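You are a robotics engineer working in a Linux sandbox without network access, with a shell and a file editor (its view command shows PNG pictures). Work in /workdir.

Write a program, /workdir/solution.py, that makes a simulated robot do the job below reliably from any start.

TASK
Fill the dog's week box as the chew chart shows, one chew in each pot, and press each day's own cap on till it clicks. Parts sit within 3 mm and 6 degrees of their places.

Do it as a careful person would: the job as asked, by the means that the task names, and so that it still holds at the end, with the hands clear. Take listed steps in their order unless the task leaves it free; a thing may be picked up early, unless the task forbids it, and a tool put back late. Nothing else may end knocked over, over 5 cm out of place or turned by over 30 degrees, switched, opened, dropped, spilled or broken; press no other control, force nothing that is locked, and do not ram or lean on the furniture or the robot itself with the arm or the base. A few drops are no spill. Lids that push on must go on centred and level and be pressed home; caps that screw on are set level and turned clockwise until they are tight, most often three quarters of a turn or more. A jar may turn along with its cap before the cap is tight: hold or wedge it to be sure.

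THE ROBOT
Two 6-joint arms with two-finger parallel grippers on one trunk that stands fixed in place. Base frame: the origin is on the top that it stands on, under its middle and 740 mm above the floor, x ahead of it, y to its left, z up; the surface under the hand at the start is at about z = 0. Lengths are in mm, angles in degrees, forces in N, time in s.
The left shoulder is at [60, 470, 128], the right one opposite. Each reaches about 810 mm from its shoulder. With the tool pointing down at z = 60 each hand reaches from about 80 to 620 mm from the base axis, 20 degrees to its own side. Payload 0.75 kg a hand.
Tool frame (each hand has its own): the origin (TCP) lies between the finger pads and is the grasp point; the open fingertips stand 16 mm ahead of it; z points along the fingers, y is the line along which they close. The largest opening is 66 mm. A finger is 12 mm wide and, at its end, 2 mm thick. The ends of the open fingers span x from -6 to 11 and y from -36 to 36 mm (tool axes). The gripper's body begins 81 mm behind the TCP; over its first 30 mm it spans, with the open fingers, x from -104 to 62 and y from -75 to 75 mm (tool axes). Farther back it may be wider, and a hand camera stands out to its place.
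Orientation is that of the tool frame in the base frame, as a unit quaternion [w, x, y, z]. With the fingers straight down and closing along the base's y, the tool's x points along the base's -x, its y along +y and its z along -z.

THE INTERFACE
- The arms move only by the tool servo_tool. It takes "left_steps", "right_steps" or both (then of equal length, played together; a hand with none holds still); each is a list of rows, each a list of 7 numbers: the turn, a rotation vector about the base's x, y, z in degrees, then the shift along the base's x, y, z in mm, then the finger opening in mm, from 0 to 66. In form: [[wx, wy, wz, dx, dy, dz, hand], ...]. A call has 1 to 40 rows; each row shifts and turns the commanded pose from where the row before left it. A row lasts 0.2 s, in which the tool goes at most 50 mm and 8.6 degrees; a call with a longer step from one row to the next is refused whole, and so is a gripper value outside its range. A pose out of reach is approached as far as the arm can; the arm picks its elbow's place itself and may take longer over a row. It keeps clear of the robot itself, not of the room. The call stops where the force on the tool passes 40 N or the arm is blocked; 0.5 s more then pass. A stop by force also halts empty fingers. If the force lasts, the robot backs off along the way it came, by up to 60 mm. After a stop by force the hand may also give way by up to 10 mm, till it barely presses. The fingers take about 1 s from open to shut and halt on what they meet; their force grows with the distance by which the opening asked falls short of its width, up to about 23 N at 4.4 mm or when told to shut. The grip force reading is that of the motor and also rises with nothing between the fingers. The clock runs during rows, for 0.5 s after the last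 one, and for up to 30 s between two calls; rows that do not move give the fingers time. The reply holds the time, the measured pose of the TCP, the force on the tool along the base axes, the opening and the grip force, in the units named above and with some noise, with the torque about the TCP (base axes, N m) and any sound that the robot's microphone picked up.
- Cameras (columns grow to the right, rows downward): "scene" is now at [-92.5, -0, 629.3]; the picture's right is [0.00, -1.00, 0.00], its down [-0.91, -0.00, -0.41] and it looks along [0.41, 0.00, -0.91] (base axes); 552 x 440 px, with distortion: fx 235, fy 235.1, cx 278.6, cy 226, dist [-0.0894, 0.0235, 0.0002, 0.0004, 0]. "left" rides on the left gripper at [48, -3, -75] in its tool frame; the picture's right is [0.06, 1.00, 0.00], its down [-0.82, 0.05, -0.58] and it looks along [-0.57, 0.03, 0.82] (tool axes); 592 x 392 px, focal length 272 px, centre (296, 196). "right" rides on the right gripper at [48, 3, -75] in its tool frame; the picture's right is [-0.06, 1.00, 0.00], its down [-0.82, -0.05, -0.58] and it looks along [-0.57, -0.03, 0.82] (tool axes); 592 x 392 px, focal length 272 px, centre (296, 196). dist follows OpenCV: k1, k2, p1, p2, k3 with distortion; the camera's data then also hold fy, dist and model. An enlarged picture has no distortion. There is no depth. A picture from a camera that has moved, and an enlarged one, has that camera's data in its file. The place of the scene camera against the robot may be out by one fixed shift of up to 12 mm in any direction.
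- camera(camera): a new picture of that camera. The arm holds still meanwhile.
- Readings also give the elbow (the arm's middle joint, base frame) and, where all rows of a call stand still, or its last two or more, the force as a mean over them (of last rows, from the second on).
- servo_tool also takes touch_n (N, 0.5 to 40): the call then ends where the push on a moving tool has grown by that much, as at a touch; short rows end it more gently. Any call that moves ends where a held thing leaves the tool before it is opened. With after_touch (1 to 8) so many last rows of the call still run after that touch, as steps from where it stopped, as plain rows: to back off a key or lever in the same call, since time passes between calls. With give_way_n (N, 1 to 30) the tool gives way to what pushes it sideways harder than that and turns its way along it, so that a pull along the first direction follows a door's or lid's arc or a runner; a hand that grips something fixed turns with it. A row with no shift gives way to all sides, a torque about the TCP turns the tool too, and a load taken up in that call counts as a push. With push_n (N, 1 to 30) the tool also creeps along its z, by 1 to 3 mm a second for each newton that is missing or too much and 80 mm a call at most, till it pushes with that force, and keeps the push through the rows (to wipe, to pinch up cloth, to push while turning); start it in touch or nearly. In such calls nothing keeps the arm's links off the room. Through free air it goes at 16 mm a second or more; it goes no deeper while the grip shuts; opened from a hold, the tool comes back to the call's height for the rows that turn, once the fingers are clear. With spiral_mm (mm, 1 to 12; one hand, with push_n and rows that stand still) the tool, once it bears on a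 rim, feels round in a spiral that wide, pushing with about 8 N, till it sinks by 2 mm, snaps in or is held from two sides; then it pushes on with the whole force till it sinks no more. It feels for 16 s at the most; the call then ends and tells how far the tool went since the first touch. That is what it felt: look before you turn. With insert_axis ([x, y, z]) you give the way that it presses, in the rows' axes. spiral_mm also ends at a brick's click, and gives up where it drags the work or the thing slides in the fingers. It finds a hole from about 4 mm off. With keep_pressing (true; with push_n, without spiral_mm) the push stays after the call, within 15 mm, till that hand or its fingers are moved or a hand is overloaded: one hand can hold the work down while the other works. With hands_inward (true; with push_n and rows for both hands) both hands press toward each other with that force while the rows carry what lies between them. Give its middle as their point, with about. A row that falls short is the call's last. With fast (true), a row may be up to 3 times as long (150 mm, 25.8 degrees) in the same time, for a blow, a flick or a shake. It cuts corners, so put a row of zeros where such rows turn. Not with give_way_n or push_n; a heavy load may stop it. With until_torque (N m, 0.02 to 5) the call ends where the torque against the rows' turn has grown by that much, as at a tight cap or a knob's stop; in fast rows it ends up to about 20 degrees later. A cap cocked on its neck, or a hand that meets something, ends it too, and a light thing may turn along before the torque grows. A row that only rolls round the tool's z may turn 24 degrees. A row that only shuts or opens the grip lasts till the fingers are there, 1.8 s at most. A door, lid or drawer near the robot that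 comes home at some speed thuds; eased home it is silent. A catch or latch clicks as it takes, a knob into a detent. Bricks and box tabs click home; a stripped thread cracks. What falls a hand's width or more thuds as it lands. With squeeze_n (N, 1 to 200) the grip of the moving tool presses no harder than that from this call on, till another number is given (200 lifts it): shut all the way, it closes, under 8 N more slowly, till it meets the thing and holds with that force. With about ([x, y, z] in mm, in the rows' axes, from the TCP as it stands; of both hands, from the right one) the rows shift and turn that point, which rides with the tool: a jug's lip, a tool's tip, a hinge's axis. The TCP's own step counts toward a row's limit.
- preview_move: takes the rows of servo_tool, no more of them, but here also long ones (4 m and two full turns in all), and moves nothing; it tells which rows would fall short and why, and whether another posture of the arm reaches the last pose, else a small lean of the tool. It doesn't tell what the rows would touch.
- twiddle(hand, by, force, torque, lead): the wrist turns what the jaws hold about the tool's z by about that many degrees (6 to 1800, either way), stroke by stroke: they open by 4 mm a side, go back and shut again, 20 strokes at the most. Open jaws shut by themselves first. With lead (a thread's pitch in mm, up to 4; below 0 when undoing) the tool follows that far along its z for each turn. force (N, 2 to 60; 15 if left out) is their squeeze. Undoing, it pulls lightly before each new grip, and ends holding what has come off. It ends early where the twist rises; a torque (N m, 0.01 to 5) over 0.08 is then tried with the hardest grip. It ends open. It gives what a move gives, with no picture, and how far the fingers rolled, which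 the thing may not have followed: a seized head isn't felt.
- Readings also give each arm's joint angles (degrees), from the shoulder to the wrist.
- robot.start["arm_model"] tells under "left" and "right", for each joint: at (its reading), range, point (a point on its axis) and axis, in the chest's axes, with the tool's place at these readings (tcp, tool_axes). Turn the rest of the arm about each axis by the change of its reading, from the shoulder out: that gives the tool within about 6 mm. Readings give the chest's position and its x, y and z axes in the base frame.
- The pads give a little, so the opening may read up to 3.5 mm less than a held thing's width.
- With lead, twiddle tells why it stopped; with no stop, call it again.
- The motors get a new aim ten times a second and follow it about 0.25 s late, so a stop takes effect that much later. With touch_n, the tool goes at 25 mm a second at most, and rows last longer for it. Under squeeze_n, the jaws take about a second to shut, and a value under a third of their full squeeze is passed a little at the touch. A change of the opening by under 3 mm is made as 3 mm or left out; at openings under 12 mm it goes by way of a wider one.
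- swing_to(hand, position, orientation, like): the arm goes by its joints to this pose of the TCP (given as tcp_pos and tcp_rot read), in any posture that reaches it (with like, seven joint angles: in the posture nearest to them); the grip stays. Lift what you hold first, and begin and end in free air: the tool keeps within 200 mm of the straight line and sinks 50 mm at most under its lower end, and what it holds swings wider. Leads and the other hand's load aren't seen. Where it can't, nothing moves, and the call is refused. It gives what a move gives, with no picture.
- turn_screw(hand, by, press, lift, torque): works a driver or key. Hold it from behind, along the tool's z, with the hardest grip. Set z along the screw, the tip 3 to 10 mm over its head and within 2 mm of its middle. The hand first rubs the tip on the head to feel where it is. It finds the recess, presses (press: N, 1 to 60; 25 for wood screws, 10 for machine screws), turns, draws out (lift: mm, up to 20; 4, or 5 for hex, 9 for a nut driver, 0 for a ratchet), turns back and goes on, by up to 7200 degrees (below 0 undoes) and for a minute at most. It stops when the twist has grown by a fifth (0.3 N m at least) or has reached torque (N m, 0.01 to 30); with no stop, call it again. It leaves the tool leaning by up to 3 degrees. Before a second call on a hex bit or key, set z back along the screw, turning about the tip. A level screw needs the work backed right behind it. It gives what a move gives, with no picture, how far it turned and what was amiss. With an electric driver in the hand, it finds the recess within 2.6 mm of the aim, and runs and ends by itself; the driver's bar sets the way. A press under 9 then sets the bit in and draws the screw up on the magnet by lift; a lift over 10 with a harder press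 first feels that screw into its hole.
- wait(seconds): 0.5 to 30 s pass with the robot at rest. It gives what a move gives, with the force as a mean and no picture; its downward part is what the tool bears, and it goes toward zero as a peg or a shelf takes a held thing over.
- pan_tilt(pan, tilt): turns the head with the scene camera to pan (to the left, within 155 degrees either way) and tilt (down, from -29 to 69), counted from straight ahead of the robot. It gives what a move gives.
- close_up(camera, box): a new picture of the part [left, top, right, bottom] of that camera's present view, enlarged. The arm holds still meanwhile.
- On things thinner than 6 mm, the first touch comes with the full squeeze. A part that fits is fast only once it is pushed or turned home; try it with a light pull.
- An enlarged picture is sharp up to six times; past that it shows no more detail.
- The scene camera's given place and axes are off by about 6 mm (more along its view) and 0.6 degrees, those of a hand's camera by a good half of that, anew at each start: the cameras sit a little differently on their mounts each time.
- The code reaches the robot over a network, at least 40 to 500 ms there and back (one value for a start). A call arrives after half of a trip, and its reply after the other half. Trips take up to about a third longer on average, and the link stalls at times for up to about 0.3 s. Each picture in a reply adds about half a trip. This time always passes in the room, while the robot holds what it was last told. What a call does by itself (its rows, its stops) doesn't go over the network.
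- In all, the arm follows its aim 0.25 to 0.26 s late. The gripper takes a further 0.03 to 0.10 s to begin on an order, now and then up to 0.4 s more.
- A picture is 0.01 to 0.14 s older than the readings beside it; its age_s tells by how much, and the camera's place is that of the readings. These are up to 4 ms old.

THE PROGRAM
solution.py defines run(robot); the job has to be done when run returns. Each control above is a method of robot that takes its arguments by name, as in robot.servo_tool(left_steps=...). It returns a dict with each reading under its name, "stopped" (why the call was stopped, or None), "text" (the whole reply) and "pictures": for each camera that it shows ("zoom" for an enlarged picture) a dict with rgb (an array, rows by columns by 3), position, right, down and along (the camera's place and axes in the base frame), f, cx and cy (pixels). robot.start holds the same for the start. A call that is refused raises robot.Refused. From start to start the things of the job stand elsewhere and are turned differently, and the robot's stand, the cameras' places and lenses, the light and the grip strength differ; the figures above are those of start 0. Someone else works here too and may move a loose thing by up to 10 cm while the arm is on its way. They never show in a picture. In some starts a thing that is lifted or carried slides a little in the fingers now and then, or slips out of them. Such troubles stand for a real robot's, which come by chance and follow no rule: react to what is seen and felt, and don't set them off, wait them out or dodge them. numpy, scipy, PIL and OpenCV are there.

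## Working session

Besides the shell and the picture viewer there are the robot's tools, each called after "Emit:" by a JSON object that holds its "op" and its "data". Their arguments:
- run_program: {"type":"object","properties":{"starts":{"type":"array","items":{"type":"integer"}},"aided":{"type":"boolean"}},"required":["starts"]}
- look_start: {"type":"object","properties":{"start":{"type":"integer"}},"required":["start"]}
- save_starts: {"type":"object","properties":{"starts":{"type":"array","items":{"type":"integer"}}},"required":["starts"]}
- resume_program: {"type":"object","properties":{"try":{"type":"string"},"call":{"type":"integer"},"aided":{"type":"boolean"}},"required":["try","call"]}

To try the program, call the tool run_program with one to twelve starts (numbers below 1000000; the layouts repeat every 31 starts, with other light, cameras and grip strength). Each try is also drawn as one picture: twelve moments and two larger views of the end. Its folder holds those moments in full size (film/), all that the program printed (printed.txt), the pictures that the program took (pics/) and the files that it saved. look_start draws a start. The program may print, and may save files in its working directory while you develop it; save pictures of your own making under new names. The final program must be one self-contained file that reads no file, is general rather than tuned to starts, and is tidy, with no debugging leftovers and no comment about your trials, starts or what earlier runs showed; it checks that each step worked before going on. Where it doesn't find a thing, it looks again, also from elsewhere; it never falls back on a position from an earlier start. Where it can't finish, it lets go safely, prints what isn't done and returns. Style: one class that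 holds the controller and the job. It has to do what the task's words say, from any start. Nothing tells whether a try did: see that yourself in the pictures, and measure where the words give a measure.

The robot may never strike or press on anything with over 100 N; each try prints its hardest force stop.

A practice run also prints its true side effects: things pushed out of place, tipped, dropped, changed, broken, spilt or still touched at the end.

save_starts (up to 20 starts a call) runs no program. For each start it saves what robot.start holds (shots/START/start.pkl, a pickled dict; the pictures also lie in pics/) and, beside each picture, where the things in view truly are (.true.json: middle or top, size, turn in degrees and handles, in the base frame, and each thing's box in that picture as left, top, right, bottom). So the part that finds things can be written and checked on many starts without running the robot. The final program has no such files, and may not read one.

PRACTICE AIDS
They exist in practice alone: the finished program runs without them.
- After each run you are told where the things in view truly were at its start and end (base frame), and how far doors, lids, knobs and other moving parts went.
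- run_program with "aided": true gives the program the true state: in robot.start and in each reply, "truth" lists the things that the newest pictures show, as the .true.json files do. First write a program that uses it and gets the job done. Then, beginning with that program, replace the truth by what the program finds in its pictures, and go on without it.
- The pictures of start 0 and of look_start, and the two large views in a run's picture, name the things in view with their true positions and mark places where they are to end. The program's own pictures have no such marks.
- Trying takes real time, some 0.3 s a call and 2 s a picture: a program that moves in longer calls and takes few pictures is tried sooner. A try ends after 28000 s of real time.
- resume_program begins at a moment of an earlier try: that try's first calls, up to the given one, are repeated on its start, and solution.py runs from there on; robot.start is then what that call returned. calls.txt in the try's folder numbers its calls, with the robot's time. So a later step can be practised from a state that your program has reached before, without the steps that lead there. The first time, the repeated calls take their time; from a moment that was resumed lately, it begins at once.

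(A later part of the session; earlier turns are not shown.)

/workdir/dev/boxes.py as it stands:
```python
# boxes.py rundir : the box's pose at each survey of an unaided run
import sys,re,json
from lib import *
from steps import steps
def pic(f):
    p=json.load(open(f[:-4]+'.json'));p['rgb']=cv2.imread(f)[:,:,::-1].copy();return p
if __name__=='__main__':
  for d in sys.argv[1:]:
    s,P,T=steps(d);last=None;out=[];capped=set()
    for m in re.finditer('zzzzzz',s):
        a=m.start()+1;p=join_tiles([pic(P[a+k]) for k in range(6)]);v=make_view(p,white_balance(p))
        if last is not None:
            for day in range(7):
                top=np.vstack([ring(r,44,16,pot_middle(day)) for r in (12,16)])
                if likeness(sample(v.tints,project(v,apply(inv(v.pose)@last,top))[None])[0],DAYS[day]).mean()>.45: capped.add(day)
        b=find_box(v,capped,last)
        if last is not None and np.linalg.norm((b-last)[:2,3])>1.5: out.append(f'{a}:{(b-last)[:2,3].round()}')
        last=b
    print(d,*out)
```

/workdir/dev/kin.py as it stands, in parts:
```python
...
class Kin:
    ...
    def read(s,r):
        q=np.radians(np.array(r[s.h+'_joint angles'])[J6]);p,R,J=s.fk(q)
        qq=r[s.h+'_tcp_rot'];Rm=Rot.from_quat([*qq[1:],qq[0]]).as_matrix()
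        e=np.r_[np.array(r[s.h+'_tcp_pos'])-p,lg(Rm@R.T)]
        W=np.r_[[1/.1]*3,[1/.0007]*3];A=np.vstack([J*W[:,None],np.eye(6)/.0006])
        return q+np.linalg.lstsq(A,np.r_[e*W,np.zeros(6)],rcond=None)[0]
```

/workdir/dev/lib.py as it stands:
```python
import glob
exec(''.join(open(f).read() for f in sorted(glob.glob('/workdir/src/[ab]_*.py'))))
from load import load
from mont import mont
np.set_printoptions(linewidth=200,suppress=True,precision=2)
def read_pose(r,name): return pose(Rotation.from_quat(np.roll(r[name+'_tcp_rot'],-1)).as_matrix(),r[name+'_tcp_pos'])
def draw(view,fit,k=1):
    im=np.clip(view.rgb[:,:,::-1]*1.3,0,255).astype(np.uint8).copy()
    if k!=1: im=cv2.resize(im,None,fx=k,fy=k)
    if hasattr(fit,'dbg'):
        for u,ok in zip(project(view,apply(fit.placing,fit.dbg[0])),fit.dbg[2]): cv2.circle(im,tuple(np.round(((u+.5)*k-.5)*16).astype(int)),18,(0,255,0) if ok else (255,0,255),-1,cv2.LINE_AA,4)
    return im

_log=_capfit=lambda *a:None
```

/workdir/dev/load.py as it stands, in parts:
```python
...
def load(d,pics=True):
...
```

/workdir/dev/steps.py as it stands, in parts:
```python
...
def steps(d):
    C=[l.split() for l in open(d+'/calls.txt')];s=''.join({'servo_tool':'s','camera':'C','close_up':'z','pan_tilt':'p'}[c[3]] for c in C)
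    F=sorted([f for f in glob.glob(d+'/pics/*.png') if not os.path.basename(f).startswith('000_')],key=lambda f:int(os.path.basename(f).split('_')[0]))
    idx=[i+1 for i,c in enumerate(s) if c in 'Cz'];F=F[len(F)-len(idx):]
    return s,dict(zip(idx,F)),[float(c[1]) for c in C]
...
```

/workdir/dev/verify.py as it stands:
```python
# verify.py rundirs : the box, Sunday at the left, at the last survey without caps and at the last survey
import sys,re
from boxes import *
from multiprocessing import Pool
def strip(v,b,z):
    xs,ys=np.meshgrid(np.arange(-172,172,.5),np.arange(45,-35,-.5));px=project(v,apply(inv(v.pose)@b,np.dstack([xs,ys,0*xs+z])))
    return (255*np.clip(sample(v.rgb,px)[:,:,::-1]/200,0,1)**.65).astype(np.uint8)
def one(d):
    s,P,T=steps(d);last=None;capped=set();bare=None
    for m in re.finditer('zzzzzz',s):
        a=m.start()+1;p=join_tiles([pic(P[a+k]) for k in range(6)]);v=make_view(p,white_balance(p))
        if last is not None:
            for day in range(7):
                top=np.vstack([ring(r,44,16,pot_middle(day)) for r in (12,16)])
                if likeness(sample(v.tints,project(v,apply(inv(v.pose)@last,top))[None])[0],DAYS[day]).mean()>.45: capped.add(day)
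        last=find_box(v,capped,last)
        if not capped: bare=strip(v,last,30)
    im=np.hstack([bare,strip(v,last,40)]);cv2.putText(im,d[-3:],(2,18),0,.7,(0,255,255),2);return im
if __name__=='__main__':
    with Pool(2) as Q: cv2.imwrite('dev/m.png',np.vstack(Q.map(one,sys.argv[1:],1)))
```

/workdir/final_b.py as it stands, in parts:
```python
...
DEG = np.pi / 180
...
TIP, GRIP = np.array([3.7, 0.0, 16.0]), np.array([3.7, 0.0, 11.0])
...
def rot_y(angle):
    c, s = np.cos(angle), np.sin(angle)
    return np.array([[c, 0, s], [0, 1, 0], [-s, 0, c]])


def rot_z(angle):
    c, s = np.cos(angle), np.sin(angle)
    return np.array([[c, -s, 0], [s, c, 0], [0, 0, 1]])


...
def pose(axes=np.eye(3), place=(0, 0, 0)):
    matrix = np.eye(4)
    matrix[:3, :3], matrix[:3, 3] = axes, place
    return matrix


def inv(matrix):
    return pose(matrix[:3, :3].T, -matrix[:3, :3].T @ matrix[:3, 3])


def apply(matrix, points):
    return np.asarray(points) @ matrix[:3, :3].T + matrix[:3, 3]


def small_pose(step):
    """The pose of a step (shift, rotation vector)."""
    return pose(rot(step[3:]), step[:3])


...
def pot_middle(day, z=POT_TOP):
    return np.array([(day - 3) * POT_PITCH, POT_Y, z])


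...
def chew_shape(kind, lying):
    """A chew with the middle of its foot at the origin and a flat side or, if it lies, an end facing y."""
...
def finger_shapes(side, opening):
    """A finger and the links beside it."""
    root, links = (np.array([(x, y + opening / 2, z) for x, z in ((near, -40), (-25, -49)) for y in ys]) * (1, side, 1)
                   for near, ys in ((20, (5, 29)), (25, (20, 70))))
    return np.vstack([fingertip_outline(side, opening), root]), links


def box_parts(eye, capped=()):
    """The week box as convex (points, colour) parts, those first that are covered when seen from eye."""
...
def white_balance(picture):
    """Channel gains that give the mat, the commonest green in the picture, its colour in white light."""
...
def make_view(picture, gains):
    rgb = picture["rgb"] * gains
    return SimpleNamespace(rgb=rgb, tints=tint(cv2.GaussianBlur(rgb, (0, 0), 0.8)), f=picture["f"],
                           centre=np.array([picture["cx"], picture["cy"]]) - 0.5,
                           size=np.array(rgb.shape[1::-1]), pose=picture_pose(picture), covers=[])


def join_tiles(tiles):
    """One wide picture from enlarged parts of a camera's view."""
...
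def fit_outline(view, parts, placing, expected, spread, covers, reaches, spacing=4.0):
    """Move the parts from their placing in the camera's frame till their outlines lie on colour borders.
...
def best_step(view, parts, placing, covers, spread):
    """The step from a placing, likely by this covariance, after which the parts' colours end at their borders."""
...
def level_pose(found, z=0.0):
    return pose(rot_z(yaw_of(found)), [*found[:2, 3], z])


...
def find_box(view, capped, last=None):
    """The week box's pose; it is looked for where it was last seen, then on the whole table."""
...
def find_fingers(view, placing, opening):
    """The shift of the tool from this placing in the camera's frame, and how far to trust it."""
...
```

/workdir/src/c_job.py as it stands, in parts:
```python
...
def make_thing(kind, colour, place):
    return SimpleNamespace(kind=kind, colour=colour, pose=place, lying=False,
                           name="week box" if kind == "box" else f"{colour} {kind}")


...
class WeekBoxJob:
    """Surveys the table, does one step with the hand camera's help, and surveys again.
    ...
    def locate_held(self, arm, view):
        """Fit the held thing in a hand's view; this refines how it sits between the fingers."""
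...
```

```bash
cd /workdir && cat > dev/t_last.py <<'E'
# where the held chew was against the pot in the last pictures before its release
import sys,re,json,pickle
from boxes import *
from multiprocessing import Pool
exec(open('src/c_job.py').read());_log=lambda *a:None
def one(o):
    d,k1,day,off,_,_,name,kind,yaw,lean,_=o;s,P,T=steps(d);g=white_balance(pic(f'{d}/pics/000_{name}.png'));sd=-1 if name=='right' else 1
    given=pose(np.c_[[.06*sd,1,0],[-.82,.05*sd,-.58],[-.57,.03*sd,.82]],(48,-3*sd,-75));u,_,w=np.linalg.svd(given[:3,:3]);given[:3,:3]=u@w
    mount=given@pose(place=-find_fingers(make_view(pic(f'{d}/pics/000_{name}.png'),g),inv(given),66)[0])
    k0=[m.start()+1 for m in re.finditer('zzzzzz',s) if m.start()<k1][-1];p=join_tiles([pic(P[k0+k]) for k in range(6)]);box=level_pose(find_box(make_view(p,white_balance(p)),set()))
    kz=max(k for k in range(k0,k1) if s[k-1]=='z');ax=rot_y(np.pi+round(lean/DEG/10)*10*DEG)
    arm=SimpleNamespace(mount=mount,held=make_thing('chew',kind,np.eye(4)),grasp=pose(ax,GRIP-ax@(0,0,13)));job=WeekBoxJob.__new__(WeekBoxJob);last=None;R=[]
    for k in range(kz+1,k1):
        if k not in P: continue
        v=make_view(pic(P[k]),g);v.covers=[apply(inv(mount),x) for side in (-1,1) for x in finger_shapes(side,16)]
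        cov=v.covers+[apply(inv(mount)@arm.grasp,chew_shape(kind,False))]
        pl=inv(v.pose)@(box if last is None else last);parts=box_parts(inv(pl)[:3,3]);S=np.diag(np.r_[10,10,8,3*DEG,3*DEG,4*DEG]**2)
        if last is None: pl=pl@small_pose(best_step(v,parts,pl,cov,S))
        f=fit_outline(v,parts,pl,pl,S,cov,(10,6,4,3,3));last=v.pose@f.placing;W=inv(f.placing)@inv(mount)
        if (W@arm.grasp)[2,3]>37: job.locate_held(arm,v)
        c=W@arm.grasp;R.append(np.r_[rot_z(-yaw)@(c[:3,3]-pot_middle(day,0)),(rot_z(-yaw)@c[:3,2])[:2]/DEG])
    return d[-3:],day,kind,round(lean/DEG),s[kz:k1],R[-1],rot_z(-yaw)[:2,:2]@off-(.71,0),arm.grasp[:3,3]
if __name__=='__main__':
    O=pickle.load(open(sys.argv[1],'rb'))
    with Pool(2) as Q: R=Q.map(one,O,1)
    R.sort(key=lambda r:-np.hypot(*r[6]))
    for r in R[:10]: print(*r[:4],r[4].count('C'),'before',r[5].round(1),'after',r[6].round(1),'grasp',r[7].round(1))
    B=np.array([r[5] for r in R]);A=np.array([r[6] for r in R]);print('before',B.mean(0),B.std(0),'after',A.mean(0),A.std(0),'diff',(A-B[:,:2]).mean(0),(A-B[:,:2]).std(0))
    print(np.corrcoef(np.c_[B,A-B[:,:2]].T)[5:].round(2))
E
python3 dev/t_last.py dev/inpot25.pkl
```

```text
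223 6 joint 22 11 before [ 0.7 -0.2 31.  -0.9  0.1] after [2.3 2.6] grasp [ 7.3 -0.1 24.6]
212 6 joint 4 6 before [ 0.2 -0.3 30.4  0.   0.7] after [0.7 3. ] grasp [ 5.4  0.5 23.4]
215 2 skin 4 10 before [ 0.  -0.3 32.4 -1.8 -0.2] after [ 3.  -0.2] grasp [ 3.5  0.2 24.2]
212 0 flea 7 8 before [ 0.   0.2 27.7  9.5 -0.3] after [2.8 0.3] grasp [ 5.3  0.1 26.7]
220 4 joint 4 13 before [ 0.7 -0.2 30.9 -0.7 -0.4] after [ 1.3 -2. ] grasp [ 4.7  0.1 24.5]
212 5 skin 4 11 before [ 0.3  0.2 29.9 -0.8  1.3] after [1.3 2. ] grasp [ 6.3  0.7 23.8]
214 3 joint 14 8 before [ 0.4  0.1 30.2 -1.9 -0.2] after [ 1.5 -1.6] grasp [ 7.2  0.1 24.6]
216 2 skin 5 9 before [ 1.3  0.3 29.6  7.2  0. ] after [1.9 1.1] grasp [ 2.3  0.3 27.1]
215 5 skin 4 9 before [ 0.1  1.  30.6 -0.7  0.2] after [1.2 1.6] grasp [ 4.7 -0.1 23.1]
214 6 joint 5 6 before [ 0.4  0.3 29.5 -1.5  1.3] after [ 0.4 -1.9] grasp [ 5.1 -0.1 25.1]
before [ 0.16  0.09 29.81  0.18  0.22] [0.45 0.39 1.36 2.84 0.83] after [ 0.5  -0.05] [0.72 0.95] diff [ 0.33 -0.13] [0.77 0.99]
[[-0.39  0.1  -0.14  0.05  0.01  1.    0.13]
 [ 0.03 -0.3  -0.   -0.06 -0.18  0.13  1.  ]]
```

```bash
cd /workdir && cmp solution.py final_b.py && echo same
```

```text
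same
```

Emit:
{"op": "run_program", "data": {"starts": [224,225,226,227,228,229,230,231,232,233,234,235], "aided": false}}

```text
start 224: the program ran to its end; ended at 1113 s after 664 calls; force stops 0; side effects: none; picture: runs/026_start224/film.png
truly, at the start (base frame, mm): week box middle [252.0, -60.0, 18.0], turned 80.0 degrees; flea chew middle [290.0, 297.0, 12.0], turned -95.0 degrees; joint chew middle [324.0, 266.0, 12.0], turned -70.0 degrees; skin chew middle [293.0, 352.0, 12.0], turned -45.0 degrees; joint chew middle [328.0, 322.0, 12.0], turned -20.0 degrees; joint chew middle [359.0, 241.0, 12.0], turned 5.0 degrees; skin chew middle [283.0, 242.0, 12.0], turned 30.0 degrees; joint chew middle [369.0, 340.0, 12.0], turned 55.0 degrees; sunday cap middle [412.0, -552.0, 8.0], turned -17.0 degrees; monday cap middle [435.0, -429.0, 8.0], turned -13.0 degrees; tuesday cap middle [115.0, -66.0, 8.0], turned -150.0 degrees; wednesday cap middle [285.0, -420.0, 8.0], turned 116.0 degrees; thursday cap middle [382.0, -195.0, 8.0], turned 149.0 degrees; friday cap middle [385.0, -89.0, 8.0], turned 161.0 degrees; saturday cap middle [79.0, -299.0, 8.0], turned 141.0 degrees; chew chart middle [536.0, -85.0, 133.0], turned -89.0 degrees
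truly, at the end (base frame, mm): week box middle [252.0, -60.0, 18.0], turned 79.0 degrees; skin chew middle [257.0, 31.0, 22.0], turned -71.0 degrees; joint chew middle [265.0, 77.0, 22.0], turned -62.0 degrees; sunday cap middle [214.0, -194.0, 36.0], turned 63.0 degrees; monday cap middle [223.0, -148.0, 36.0], turned 52.0 degrees; tuesday cap middle [231.0, -103.0, 36.0], turned -85.0 degrees; wednesday cap middle [240.0, -58.0, 36.0], turned 162.0 degrees; thursday cap middle [248.0, -13.0, 36.0], turned 123.0 degrees; friday cap middle [257.0, 33.0, 36.0], turned -133.0 degrees; saturday cap middle [265.0, 78.0, 36.0], turned 113.0 degrees; chew dish middle [326.0, 294.0, 6.0], turned -95.0 degrees
The week box is filled and closed.

start 225: the program ran to its end; ended at 1145 s after 656 calls; force stops 0; side effects: none; picture: runs/026_start225/film.png
truly, at the start (base frame, mm): week box middle [284.0, -73.0, 18.0], turned -95.0 degrees; flea chew middle [227.0, 224.0, 12.0], turned -72.0 degrees; joint chew middle [271.0, 209.0, 12.0], turned -47.0 degrees; skin chew middle [208.0, 275.0, 12.0], turned -22.0 degrees; joint chew middle [252.0, 262.0, 12.0], turned 3.0 degrees; joint chew middle [313.0, 200.0, 12.0], turned 28.0 degrees; skin chew middle [243.0, 171.0, 12.0], turned 53.0 degrees; joint chew middle [282.0, 295.0, 12.0], turned 78.0 degrees; sunday cap middle [159.0, 56.0, 8.0], turned 94.0 degrees; monday cap middle [405.0, -116.0, 8.0], turned 171.0 degrees; tuesday cap middle [269.0, -340.0, 8.0], turned 49.0 degrees; wednesday cap middle [407.0, -248.0, 8.0], turned 89.0 degrees; thursday cap middle [111.0, -251.0, 8.0], turned 114.0 degrees; friday cap middle [479.0, -396.0, 8.0], turned -113.0 degrees; saturday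 cap middle [161.0, -90.0, 8.0], turned -134.0 degrees; chew dish middle [261.0, 235.0, 6.0], turned -72.0 degrees
truly, at the end (base frame, mm): week box middle [284.0, -73.0, 18.0], turned -95.0 degrees; sunday cap middle [307.0, 63.0, 36.0], turned 89.0 degrees; monday cap middle [303.0, 17.0, 36.0], turned -179.0 degrees; tuesday cap middle [300.0, -28.0, 36.0], turned 89.0 degrees; wednesday cap middle [296.0, -74.0, 36.0], turned 84.0 degrees; thursday cap middle [292.0, -120.0, 36.0], turned 109.0 degrees; friday cap middle [289.0, -166.0, 36.0], turned -27.0 degrees; saturday cap middle [285.0, -212.0, 36.0], turned -155.0 degrees; chew dish middle [261.0, 235.0, 6.0], turned -72.0 degrees
The week box is filled and closed.

start 226: the program ran to its end; ended at 1182 s after 683 calls; force stops 0; side effects: none; picture: runs/026_start226/film.png
truly, at the start (base frame, mm): week box middle [356.0, -30.0, 18.0], turned -94.0 degrees; flea chew middle [207.0, 279.0, 12.0], turned -62.0 degrees; joint chew middle [253.0, 272.0, 12.0], turned -37.0 degrees; skin chew middle [179.0, 327.0, 12.0], turned -12.0 degrees; joint chew middle [226.0, 321.0, 12.0], turned 13.0 degrees; joint chew middle [296.0, 270.0, 12.0], turned 38.0 degrees; skin chew middle [231.0, 230.0, 12.0], turned 63.0 degrees; joint chew middle [250.0, 359.0, 12.0], turned 88.0 degrees; sunday cap middle [227.0, -47.0, 8.0], turned -58.0 degrees; monday cap middle [147.0, -192.0, 8.0], turned -138.0 degrees; tuesday cap middle [365.0, -258.0, 8.0], turned -166.0 degrees; wednesday cap middle [190.0, -427.0, 8.0], turned 120.0 degrees; thursday cap middle [393.0, -465.0, 8.0], turned -126.0 degrees; friday cap middle [305.0, -410.0, 8.0], turned 29.0 degrees; saturday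 cap middle [173.0, -354.0, 8.0], turned 0.0 degrees; chew chart middle [582.0, -183.0, 133.0], turned -92.0 degrees
truly, at the end (base frame, mm): week box middle [356.0, -30.0, 18.0], turned -94.0 degrees; sunday cap middle [377.0, 107.0, 36.0], turned -45.0 degrees; monday cap middle [374.0, 61.0, 36.0], turned 142.0 degrees; tuesday cap middle [371.0, 15.0, 36.0], turned -155.0 degrees; wednesday cap middle [368.0, -31.0, 36.0], turned -125.0 degrees; thursday cap middle [365.0, -77.0, 36.0], turned -25.0 degrees; friday cap middle [362.0, -123.0, 36.0], turned 83.0 degrees; saturday cap middle [359.0, -168.0, 36.0], turned 10.0 degrees; chew dish middle [239.0, 296.0, 6.0], turned -62.0 degrees
The week box is filled and closed.

start 227: the program ran to its end; ended at 1235 s after 615 calls; force stops 0; side effects: none; picture: runs/026_start227/film.png
truly, at the start (base frame, mm): week box middle [411.0, -59.0, 18.0], turned -89.0 degrees; flea chew middle [166.0, 137.0, 12.0], turned -83.0 degrees; joint chew middle [206.0, 114.0, 12.0], turned -58.0 degrees; skin chew middle [158.0, 192.0, 12.0], turned -33.0 degrees; joint chew middle [199.0, 169.0, 12.0], turned -8.0 degrees; joint chew middle [246.0, 96.0, 12.0], turned 17.0 degrees; skin chew middle [171.0, 82.0, 12.0], turned 42.0 degrees; joint chew middle [235.0, 195.0, 12.0], turned 67.0 degrees; sunday cap middle [47.0, -116.0, 8.0], turned -67.0 degrees; monday cap middle [163.0, -307.0, 8.0], turned 157.0 degrees; tuesday cap middle [254.0, -82.0, 8.0], turned 99.0 degrees; wednesday cap middle [504.0, -319.0, 8.0], turned 93.0 degrees; thursday cap middle [357.0, -432.0, 8.0], turned 114.0 degrees; friday cap middle [321.0, -100.0, 8.0], turned -14.0 degrees; saturday cap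 middle [317.0, -218.0, 8.0], turned -72.0 degrees; chew dish middle [202.0, 141.0, 6.0], turned -83.0 degrees
truly, at the end (base frame, mm): week box middle [410.0, -59.0, 18.0], turned -89.0 degrees; sunday cap middle [420.0, 79.0, 36.0], turned -51.0 degrees; monday cap middle [421.0, 33.0, 36.0], turned -116.0 degrees; tuesday cap middle [421.0, -13.0, 36.0], turned 99.0 degrees; wednesday cap middle [422.0, -59.0, 36.0], turned 141.0 degrees; thursday cap middle [422.0, -105.0, 36.0], turned 175.0 degrees; friday cap middle [423.0, -151.0, 36.0], turned 16.0 degrees; saturday cap middle [423.0, -197.0, 36.0], turned -43.0 degrees
The week box is filled and closed.

start 228: the program ran to its end; ended at 1336 s after 742 calls; force stops 0; side effects: none; picture: runs/026_start228/film.png
truly, at the start (base frame, mm): week box middle [283.0, 198.0, 18.0], turned 171.0 degrees; flea chew middle [295.0, 447.0, 12.0], turned -73.0 degrees; joint chew middle [338.0, 431.0, 12.0], turned -48.0 degrees; skin chew middle [277.0, 499.0, 12.0], turned -23.0 degrees; joint chew middle [321.0, 484.0, 12.0], turned 2.0 degrees; joint chew middle [380.0, 421.0, 12.0], turned 27.0 degrees; skin chew middle [309.0, 394.0, 12.0], turned 52.0 degrees; joint chew middle [352.0, 517.0, 12.0], turned 77.0 degrees; sunday cap middle [328.0, -237.0, 8.0], turned 129.0 degrees; monday cap middle [257.0, -157.0, 8.0], turned -141.0 degrees; tuesday cap middle [244.0, 14.0, 8.0], turned -48.0 degrees; wednesday cap middle [93.0, -246.0, 8.0], turned 163.0 degrees; thursday cap middle [417.0, 50.0, 8.0], turned -82.0 degrees; friday cap middle [566.0, -200.0, 8.0], turned 140.0 degrees; saturday cap middle [461.0, -102.0, 8.0], turned -143.0 degrees; chew dish middle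 [329.0, 458.0, 6.0], turned -73.0 degrees
truly, at the end (base frame, mm): week box middle [282.0, 197.0, 18.0], turned 171.0 degrees; sunday cap middle [417.0, 163.0, 36.0], turned -151.0 degrees; monday cap middle [371.0, 170.0, 36.0], turned -91.0 degrees; tuesday cap middle [326.0, 178.0, 36.0], turned 2.0 degrees; wednesday cap middle [281.0, 185.0, 36.0], turned -145.0 degrees; thursday cap middle [235.0, 192.0, 36.0], turned -61.0 degrees; friday cap middle [190.0, 199.0, 36.0], turned -95.0 degrees; saturday cap middle [144.0, 207.0, 36.0], turned -33.0 degrees; chew dish middle [329.0, 458.0, 6.0], turned -73.0 degrees; filter tray middle [395.0, -955.0, 12.0], turned 0.0 degrees
The week box is filled and closed.

start 229: the program ran to its end; ended at 1517 s after 768 calls; force stops 0; side effects: none; picture: runs/026_start229/film.png
truly, at the start (base frame, mm): week box middle [394.0, -124.0, 18.0], turned 86.0 degrees; flea chew middle [158.0, 299.0, 12.0], turned -126.0 degrees; joint chew middle [171.0, 255.0, 12.0], turned -101.0 degrees; skin chew middle [189.0, 345.0, 12.0], turned -76.0 degrees; joint chew middle [203.0, 301.0, 12.0], turned -51.0 degrees; joint chew middle [188.0, 215.0, 12.0], turned -26.0 degrees; skin chew middle [124.0, 256.0, 12.0], turned -1.0 degrees; joint chew middle [248.0, 296.0, 12.0], turned 24.0 degrees; sunday cap middle [245.0, -48.0, 8.0], turned -37.0 degrees; monday cap middle [591.0, -301.0, 8.0], turned 150.0 degrees; tuesday cap middle [255.0, -193.0, 8.0], turned -131.0 degrees; wednesday cap middle [434.0, -351.0, 8.0], turned 133.0 degrees; thursday cap middle [256.0, -342.0, 8.0], turned -56.0 degrees; friday cap middle [182.0, -132.0, 8.0], turned -107.0 degrees; saturday cap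 middle [104.0, -342.0, 8.0], turned -4.0 degrees; chew dish middle [187.0, 278.0, 6.0], turned -126.0 degrees
truly, at the end (base frame, mm): week box middle [393.0, -124.0, 18.0], turned 86.0 degrees; sunday cap middle [372.0, -261.0, 36.0], turned -41.0 degrees; monday cap middle [375.0, -215.0, 36.0], turned -61.0 degrees; tuesday cap middle [378.0, -169.0, 36.0], turned -135.0 degrees; wednesday cap middle [381.0, -123.0, 36.0], turned 159.0 degrees; thursday cap middle [384.0, -77.0, 36.0], turned -14.0 degrees; friday cap middle [387.0, -31.0, 36.0], turned -126.0 degrees; saturday cap middle [390.0, 14.0, 36.0], turned -160.0 degrees; chew dish middle [187.0, 278.0, 6.0], turned -126.0 degrees
Trying again: the joint chew is not where it was.
The week box is filled and closed.

start 230: the program ran to its end; ended at 1296 s after 682 calls; force stops 0; side effects: none; picture: runs/026_start230/film.png
truly, at the start (base frame, mm): week box middle [332.0, -46.0, 18.0], turned 101.0 degrees; flea chew middle [146.0, 282.0, 12.0], turned -99.0 degrees; joint chew middle [178.0, 249.0, 12.0], turned -74.0 degrees; skin chew middle [152.0, 337.0, 12.0], turned -49.0 degrees; joint chew middle [186.0, 304.0, 12.0], turned -24.0 degrees; joint chew middle [212.0, 222.0, 12.0], turned 1.0 degrees; skin chew middle [136.0, 228.0, 12.0], turned 26.0 degrees; joint chew middle [228.0, 320.0, 12.0], turned 51.0 degrees; sunday cap middle [29.0, -336.0, 8.0], turned -6.0 degrees; monday cap middle [202.0, -363.0, 8.0], turned -5.0 degrees; tuesday cap middle [175.0, -113.0, 8.0], turned -16.0 degrees; wednesday cap middle [486.0, -404.0, 8.0], turned -80.0 degrees; thursday cap middle [276.0, -318.0, 8.0], turned 5.0 degrees; friday cap middle [347.0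, -302.0, 8.0], turned 175.0 degrees; saturday cap middle [387.0, -460.0, 8.0], turned -160.0 degrees; chew chart middle [591.0, 30.0, 133.0], turned -105.0 degrees
truly, at the end (base frame, mm): week box middle [332.0, -46.0, 18.0], turned 101.0 degrees; joint chew middle [320.0, -49.0, 22.0], turned -76.0 degrees; skin chew middle [302.0, 42.0, 22.0], turned -65.0 degrees; joint chew middle [295.0, 87.0, 22.0], turned -42.0 degrees; joint chew middle [342.0, -141.0, 22.0], turned -89.0 degrees; skin chew middle [329.0, -94.0, 22.0], turned 115.0 degrees; joint chew middle [312.0, -4.0, 22.0], turned 3.0 degrees; sunday cap middle [347.0, -184.0, 36.0], turned -41.0 degrees; monday cap middle [338.0, -139.0, 36.0], turned 22.0 degrees; tuesday cap middle [329.0, -94.0, 36.0], turned -21.0 degrees; wednesday cap middle [320.0, -49.0, 36.0], turned -23.0 degrees; thursday cap middle [311.0, -3.0, 36.0], turned 46.0 degrees; friday cap middle [302.0, 42.0, 36.0], turned -144.0 degrees; saturday cap middle [294.0, 87.0, 36.0], turned -136.0 degrees; chew dish middle [182.0, 277.0, 6.0], turned -99.0 degrees
The week box is filled and closed.

start 231: the program ran to its end; ended at 1226 s after 670 calls; force stops 0; side effects: none; picture: runs/026_start231/film.png
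truly, at the start (base frame, mm): week box middle [328.0, -33.0, 18.0], turned -93.0 degrees; flea chew middle [205.0, 302.0, 12.0], turned -118.0 degrees; joint chew middle [224.0, 260.0, 12.0], turned -93.0 degrees; skin chew middle [229.0, 352.0, 12.0], turned -68.0 degrees; joint chew middle [250.0, 310.0, 12.0], turned -43.0 degrees; joint chew middle [246.0, 223.0, 12.0], turned -18.0 degrees; skin chew middle [177.0, 255.0, 12.0], turned 7.0 degrees; joint chew middle [295.0, 311.0, 12.0], turned 32.0 degrees; sunday cap middle [461.0, 0.0, 8.0], turned 170.0 degrees; monday cap middle [248.0, -414.0, 8.0], turned 59.0 degrees; tuesday cap middle [329.0, -371.0, 8.0], turned 160.0 degrees; wednesday cap middle [402.0, -324.0, 8.0], turned 46.0 degrees; thursday cap middle [163.0, -22.0, 8.0], turned -75.0 degrees; friday cap middle [459.0, -138.0, 8.0], turned 28.0 degrees; saturday cap middle [301.0, -267.0, 8.0], turned -131.0 degrees; chew dish middle [237.0, 285.0, 6.0], turned -118.0 degrees
truly, at the end (base frame, mm): week box middle [328.0, -34.0, 18.0], turned -93.0 degrees; sunday cap middle [348.0, 103.0, 36.0], turned 152.0 degrees; monday cap middle [345.0, 58.0, 36.0], turned -155.0 degrees; tuesday cap middle [342.0, 12.0, 36.0], turned -143.0 degrees; wednesday cap middle [340.0, -34.0, 36.0], turned 73.0 degrees; thursday cap middle [337.0, -80.0, 36.0], turned -79.0 degrees; friday cap middle [334.0, -126.0, 36.0], turned 10.0 degrees; saturday cap middle [332.0, -172.0, 36.0], turned -119.0 degrees; chew dish middle [237.0, 285.0, 6.0], turned -118.0 degrees
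The week box is filled and closed.

start 232: the program ran to its end; ended at 1488 s after 857 calls; force stops 0; side effects: none; picture: runs/026_start232/film.png
truly, at the start (base frame, mm): week box middle [330.0, -37.0, 18.0], turned 91.0 degrees; flea chew middle [171.0, 274.0, 12.0], turned -81.0 degrees; joint chew middle [212.0, 252.0, 12.0], turned -56.0 degrees; skin chew middle [160.0, 328.0, 12.0], turned -31.0 degrees; joint chew middle [202.0, 307.0, 12.0], turned -6.0 degrees; joint chew middle [252.0, 237.0, 12.0], turned 19.0 degrees; skin chew middle [178.0, 219.0, 12.0], turned 44.0 degrees; joint chew middle [237.0, 335.0, 12.0], turned 69.0 degrees; sunday cap middle [206.0, 64.0, 8.0], turned -7.0 degrees; monday cap middle [290.0, -381.0, 8.0], turned -175.0 degrees; tuesday cap middle [169.0, -374.0, 8.0], turned -146.0 degrees; wednesday cap middle [167.0, -558.0, 8.0], turned 23.0 degrees; thursday cap middle [170.0, -37.0, 8.0], turned 171.0 degrees; friday cap middle [580.0, -309.0, 8.0], turned 20.0 degrees; saturday cap middle [184.0, -126.0, 8.0], turned 50.0 degrees; chew dish middle [207.0, 280.0, 6.0], turned -81.0 degrees
truly, at the end (base frame, mm): week box middle [328.0, -38.0, 18.0], turned 91.0 degrees; sunday cap middle [319.0, -176.0, 36.0], turned -21.0 degrees; monday cap middle [318.0, -130.0, 36.0], turned -85.0 degrees; tuesday cap middle [317.0, -84.0, 36.0], turned -132.0 degrees; wednesday cap middle [316.0, -38.0, 36.0], turned 129.0 degrees; thursday cap middle [316.0, 8.0, 36.0], turned 169.0 degrees; friday cap middle [315.0, 54.0, 36.0], turned 81.0 degrees; saturday cap middle [314.0, 100.0, 36.0], turned 50.0 degrees; chew dish middle [207.0, 280.0, 6.0], turned -81.0 degrees
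Trying again: the flea chew is not where it was.
Trying again: the monday cap does not go over its pot.
Trying again: the wednesday cap does not go over its pot.
The week box is filled and closed.

start 233: the program ran to its end; ended at 1512 s after 709 calls; force stops 0; side effects: none; picture: runs/026_start233/film.png
truly, at the start (base frame, mm): week box middle [327.0, -28.0, 18.0], turned -89.0 degrees; flea chew middle [194.0, 279.0, 12.0], turned -87.0 degrees; joint chew middle [232.0, 253.0, 12.0], turned -62.0 degrees; skin chew middle [189.0, 334.0, 12.0], turned -37.0 degrees; joint chew middle [228.0, 309.0, 12.0], turned -12.0 degrees; joint chew middle [270.0, 233.0, 12.0], turned 13.0 degrees; skin chew middle [195.0, 224.0, 12.0], turned 38.0 degrees; joint chew middle [266.0, 333.0, 12.0], turned 63.0 degrees; sunday cap middle [183.0, -153.0, 8.0], turned -122.0 degrees; monday cap middle [465.0, -220.0, 8.0], turned 34.0 degrees; tuesday cap middle [204.0, 32.0, 8.0], turned 117.0 degrees; wednesday cap middle [241.0, -441.0, 8.0], turned -14.0 degrees; thursday cap middle [545.0, -404.0, 8.0], turned -29.0 degrees; friday cap middle [450.0, -435.0, 8.0], turned -20.0 degrees; saturday cap middle [221.0, -276.0, 8.0], turned -4.0 degrees; chew chart middle [595.0, 81.0, 133.0], turned -84.0 degrees
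truly, at the end (base frame, mm): week box middle [327.0, -28.0, 18.0], turned -89.0 degrees; sunday cap middle [337.0, 110.0, 36.0], turned -106.0 degrees; monday cap middle [337.0, 64.0, 36.0], turned 111.0 degrees; tuesday cap middle [338.0, 18.0, 36.0], turned 119.0 degrees; wednesday cap middle [339.0, -28.0, 36.0], turned 47.0 degrees; thursday cap middle [340.0, -74.0, 36.0], turned 47.0 degrees; friday cap middle [340.0, -120.0, 36.0], turned 43.0 degrees; saturday cap middle [341.0, -166.0, 36.0], turned 12.0 degrees; chew dish middle [230.0, 281.0, 6.0], turned -87.0 degrees
Trying again: the joint chew is not where it was.
The week box is filled and closed.

start 234: the program ran to its end; ended at 1233 s after 718 calls; force stops 0; side effects: none; picture: runs/026_start234/film.png
truly, at the start (base frame, mm): week box middle [321.0, -88.0, 18.0], turned 96.0 degrees; flea chew middle [161.0, 230.0, 12.0], turned -94.0 degrees; joint chew middle [195.0, 199.0, 12.0], turned -69.0 degrees; skin chew middle [163.0, 285.0, 12.0], turned -44.0 degrees; joint chew middle [199.0, 255.0, 12.0], turned -19.0 degrees; joint chew middle [231.0, 174.0, 12.0], turned 6.0 degrees; skin chew middle [154.0, 175.0, 12.0], turned 31.0 degrees; joint chew middle [239.0, 274.0, 12.0], turned 56.0 degrees; sunday cap middle [362.0, -354.0, 8.0], turned 0.0 degrees; monday cap middle [440.0, -346.0, 8.0], turned -83.0 degrees; tuesday cap middle [88.0, -305.0, 8.0], turned -164.0 degrees; wednesday cap middle [275.0, -543.0, 8.0], turned 168.0 degrees; thursday cap middle [215.0, -58.0, 8.0], turned -20.0 degrees; friday cap middle [196.0, -373.0, 8.0], turned 118.0 degrees; saturday cap middle [185.0, -156.0, 8.0], turned -106.0 degrees; chew dish middle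 [197.0, 227.0, 6.0], turned -94.0 degrees
truly, at the end (base frame, mm): week box middle [320.0, -89.0, 18.0], turned 95.0 degrees; joint chew middle [308.0, -90.0, 22.0], turned -17.0 degrees; skin chew middle [301.0, 0.0, 22.0], turned -72.0 degrees; joint chew middle [297.0, 47.0, 22.0], turned -32.0 degrees; joint chew middle [316.0, -182.0, 22.0], turned -46.0 degrees; skin chew middle [313.0, -136.0, 22.0], turned 6.0 degrees; joint chew middle [304.0, -45.0, 22.0], turned -4.0 degrees; sunday cap middle [321.0, -227.0, 36.0], turned 36.0 degrees; monday cap middle [317.0, -182.0, 36.0], turned -2.0 degrees; tuesday cap middle [312.0, -136.0, 36.0], turned -173.0 degrees; wednesday cap middle [308.0, -90.0, 36.0], turned -93.0 degrees; thursday cap middle [304.0, -44.0, 36.0], turned -15.0 degrees; friday cap middle [299.0, 2.0, 36.0], turned 152.0 degrees; saturday cap middle [295.0, 47.0, 36.0], turned -116.0 degrees; chew dish middle [197.0, 227.0, 6.0], turned -94.0 degrees
The week box is filled and closed.

start 235: the program ran to its end; ended at 1500 s after 751 calls; force stops 0; side effects: none; picture: runs/026_start235/film.png
truly, at the start (base frame, mm): week box middle [301.0, 60.0, 18.0], turned -83.0 degrees; flea chew middle [241.0, 381.0, 12.0], turned -77.0 degrees; joint chew middle [284.0, 363.0, 12.0], turned -52.0 degrees; skin chew middle [227.0, 435.0, 12.0], turned -27.0 degrees; joint chew middle [270.0, 417.0, 12.0], turned -2.0 degrees; joint chew middle [325.0, 350.0, 12.0], turned 23.0 degrees; skin chew middle [252.0, 327.0, 12.0], turned 48.0 degrees; joint chew middle [303.0, 447.0, 12.0], turned 73.0 degrees; sunday cap middle [324.0, -173.0, 8.0], turned -122.0 degrees; monday cap middle [522.0, -326.0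, 8.0], turned 54.0 degrees; tuesday cap middle [85.0, -231.0, 8.0], turned -145.0 degrees; wednesday cap middle [328.0, -374.0, 8.0], turned -99.0 degrees; thursday cap middle [530.0, -198.0, 8.0], turned 76.0 degrees; friday cap middle [412.0, -216.0, 8.0], turned 44.0 degrees; saturday cap middle [306.0, -275.0, 8.0], turned -40.0 degrees; chew chart middle [622.0, 79.0, 133.0], turned -87.0 degrees
truly, at the end (base frame, mm): week box middle [300.0, 60.0, 18.0], turned -83.0 degrees; sunday cap middle [294.0, 198.0, 36.0], turned -84.0 degrees; monday cap middle [300.0, 152.0, 36.0], turned 137.0 degrees; tuesday cap middle [306.0, 107.0, 36.0], turned 73.0 degrees; wednesday cap middle [312.0, 61.0, 36.0], turned -47.0 degrees; thursday cap middle [318.0, 16.0, 36.0], turned -172.0 degrees; friday cap middle [324.0, -30.0, 36.0], turned 81.0 degrees; saturday cap middle [330.0, -76.0, 36.0], turned -16.0 degrees; chew dish middle [276.0, 390.0, 6.0], turned -77.0 degrees
Trying again: the tuesday cap does not go over its pot.
The week box is filled and closed.
```

```bash
cd /workdir && cmp solution.py final_b.py && echo same && ls runs | tail -15 && python3 dev/verify.py runs/026_start* | tail -30
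```

```text
same
025_start221
025_start222
025_start223
026_start224
026_start225
026_start226
026_start227
026_start228
026_start229
026_start230
026_start231
026_start232
026_start233
026_start234
026_start235
```

```bash
cd /workdir && cat dev/t_inpot.py && python3 dev/t_inpot.py runs/026_start* | tail -100
```

```text
# t_inpot.py rundirs : each chew's offset from its pot's middle, from the hand picture after its release
import sys,re,json,os
from boxes import *
from multiprocessing import Pool
MENU='flea joint skin joint joint skin joint'.split()
def one(d):
    s,P,T=steps(d);ns=[m.start() for m in re.finditer('zzzzzz',s)];out=[];last=None
    L=load(d,False) if os.path.exists(d+'/log.pkl') else None
    G={n:white_balance(pic(f'{d}/pics/000_{n}.png')) for n in('left','right')}
    for a,b in zip(ns,ns[1:]):
        if len(out)==7: break
        if not re.search('sssCss$',s[a:b]): continue
        k=b-2;name=P[k][:-4].split('_')[-1];sd=-1 if name=='right' else 1
        p=join_tiles([pic(P[a+1+j]) for j in range(6)]);last=find_box(make_view(p,white_balance(p)),set(),last);box=level_pose(last)
        given=pose(np.c_[[.06*sd,1,0],[-.82,.05*sd,-.58],[-.57,.03*sd,.82]],(48,-3*sd,-75));u,_,w=np.linalg.svd(given[:3,:3]);given[:3,:3]=u@w
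        mount=given@pose(place=-find_fingers(make_view(pic(f'{d}/pics/000_{name}.png'),G[name]),inv(given),66)[0])
        v=make_view(pic(P[k]),G[name]);cov=[apply(inv(mount),x) for side in (-1,1) for x in finger_shapes(side,35)]
        pl=inv(v.pose)@box;parts=box_parts(inv(pl)[:3,3]);S=np.diag(np.r_[10,10,8,3*DEG,3*DEG,4*DEG]**2)
        pl=pl@small_pose(best_step(v,parts,pl,cov,S));f=fit_outline(v,parts,pl,pl,S,cov,(10,6,4,3,3));pl=f.placing
        day=int(round(apply(inv(pl)@inv(mount),TIP)[0]/46))+3;kind=MENU[day]
        K=4;c=project(v,apply(pl,pot_middle(day)));o=c-60;xs,ys=np.meshgrid(*[np.arange(0,120,1/K)]*2);px=np.dstack([xs,ys])+o
        def mask(pts):
            m=np.zeros(xs.shape,np.uint8);cv2.fillConvexPoly(m,np.round((silhouette(v,pts)[1]-o)*K*4).astype(np.int32),1,shift=2);return m>0
        ap=mask(apply(pl,ring(14.3,36,48,pot_middle(day))))&(sample((paint(v,cov)<0).astype(np.float32),px)>.99)
        rgb=sample(v.rgb,px);hue=COLOURS[kind][0]*DEG;t=tint(rgb)@(np.cos(hue),np.sin(hue))*(rgb.sum(2)+10)**.8;y=np.clip(t/np.percentile(t[ap],80),0,1)[ap]-.5
        sh=chew_shape(kind,False)+(0,0,14);sh=sh[sh[:,2]>24];sh=np.vstack([sh,sh[sh[:,2]<28.5]-(0,0,1)])
        def score(x): return y[mask(apply(pl,sh@rot_z(x[2]).T+pot_middle(day,0)+(*x[:2],0)))[ap]].sum()
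        n=CHEWS[kind][0];best=max(((i,j,w) for i in range(-6,7,2) for j in range(-6,7,2) for w in (np.arange(4)*np.pi/2/n if kind!='joint' else [0])),key=score)
        for st in (1,1,.5,.25): best=max((np.add(best,(i*st,j*st,w*st*.1)) for i in(-1,0,1) for j in(-1,0,1) for w in(-1,0,1)),key=score)
        tr=None
        if L:
            Tr=L[k][2].get('truth',[]);B=[t for t in Tr if t['name']=='week box']
            if B:
                bx=pose(rot_z(B[0]['yaw']*DEG),[*B[0]['centre'][:2],0]);tr=min((apply(inv(bx),t['centre'])[:2]-pot_middle(day)[:2] for t in Tr if t['name'].endswith('chew')),key=np.linalg.norm)
        im=(255*np.clip(rgb[:,:,::-1]/200,0,1)**.55).astype(np.uint8).copy()
        cv2.polylines(im,[np.round((silhouette(v,apply(pl,sh@rot_z(best[2]).T+pot_middle(day,0)+(*best[:2],0)))[1]-o)*K).astype(np.int32)],1,(0,255,255),1)
        cv2.polylines(im,[np.round((project(v,apply(pl,ring(15,36,48,pot_middle(day))))-o)*K).astype(np.int32)],1,(255,0,255),1)
        cv2.putText(im,f'{d[-3:]} d{day} {np.hypot(*best[:2]):.1f}',(5,35),0,1.2,(0,255,255),2)
        tool=inv(pl)@inv(mount);st=stance_of(tool);out.append((d,k,day,best[:2],tr,im,f.share,name,kind,st[3],st[4],tool[2,1]))
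    return out
if __name__=='__main__':
    with Pool(2) as Q: O=sum(Q.map(one,sys.argv[1:],1),[])
    O.sort(key=lambda o:-np.hypot(*o[3]));r=np.array([np.hypot(*o[3]) for o in O])
    print(len(O),'offset pct',np.percentile(r,[50,75,90,95,100]),'>3:',(r>3).sum(),'>2.5:',(r>2.5).sum())
    D=np.array([o[3]-o[4] for o in O if o[4] is not None and np.hypot(*o[4])<9])
    if len(D): print('vs truth',D.mean(0),D.std(0))
    for o in O[:8]: print(o[0][5:],o[1],o[2],o[3],o[4],round(o[6],2))
    import pickle;pickle.dump([o[:5]+o[6:] for o in O],open('dev/inpot.pkl','wb'))
    cv2.imwrite('dev/m.png',mont([o[5] for o in O[:8]],4,300))
83 offset pct [1.68 2.24 3.09 3.71 5.76] >3: 9 >2.5: 16
026_start224 138 1 [-0.25 -5.75] None 0.87
026_start230 125 1 [-2.75 -4.  ] None 0.94
026_start231 333 0 [ 4.5  -1.25] None 0.95
026_start228 157 3 [-2.5  -3.25] None 0.92
026_start225 191 4 [-1.25 -3.5 ] None 0.97
026_start229 142 1 [-1.75 -3.25] None 0.96
026_start232 150 1 [-1.75 -3.25] None 0.9
026_start231 157 4 [2.25 2.75] None 0.91
```

View /workdir/dev/m.png

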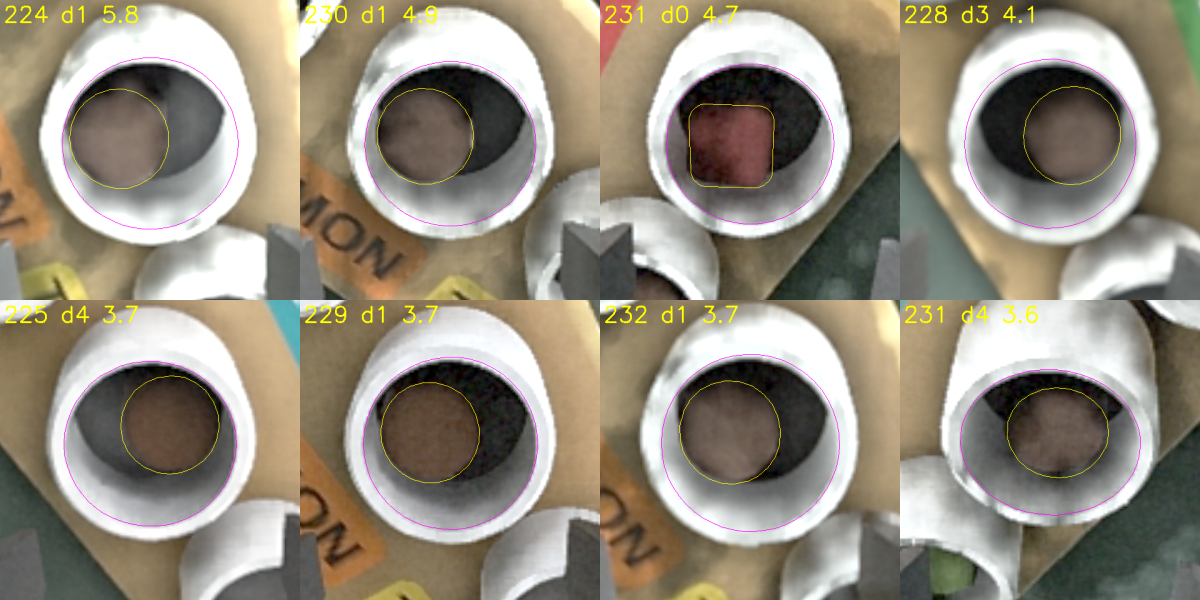

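```bash
cd /workdir && cat dev/verify.py; cat dev/build.sh; ls runs/026_start224; cat runs/026_start224/printed.txt | tail -30
```

```text
# verify.py rundirs : the box, Sunday at the left, at the last survey without caps and at the last survey
import sys,re
from boxes import *
from multiprocessing import Pool
def strip(v,b,z):
    xs,ys=np.meshgrid(np.arange(-172,172,.5),np.arange(45,-35,-.5));px=project(v,apply(inv(v.pose)@b,np.dstack([xs,ys,0*xs+z])))
    return (255*np.clip(sample(v.rgb,px)[:,:,::-1]/200,0,1)**.65).astype(np.uint8)
def one(d):
    s,P,T=steps(d);last=None;capped=set();bare=None
    for m in re.finditer('zzzzzz',s):
        a=m.start()+1;p=join_tiles([pic(P[a+k]) for k in range(6)]);v=make_view(p,white_balance(p))
        if last is not None:
            for day in range(7):
                top=np.vstack([ring(r,44,16,pot_middle(day)) for r in (12,16)])
                if likeness(sample(v.tints,project(v,apply(inv(v.pose)@last,top))[None])[0],DAYS[day]).mean()>.45: capped.add(day)
        last=find_box(v,capped,last)
        if not capped: bare=strip(v,last,30)
    im=np.hstack([bare,strip(v,last,40)]);cv2.putText(im,d[-3:],(2,18),0,.7,(0,255,255),2);return im
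if __name__=='__main__':
    with Pool(2) as Q: cv2.imwrite('dev/m.png',np.vstack(Q.map(one,sys.argv[1:],1)))
#!/bin/bash
# dev/build.sh [extra dev files]; with none, the final program (lines marked DEV are left out)
cd /workdir
if [ $# -gt 0 ]; then cat src/[a-c]_*.py dev/rec.py "$@" > solution.py
else cat src/[a-c]_*.py | grep -v '# DEV$' > solution.py; fi
python3 -m py_compile solution.py && wc -l solution.py
calls.txt
film
film.png
pics
printed.txt
solution.py
The week box is filled and closed.
```

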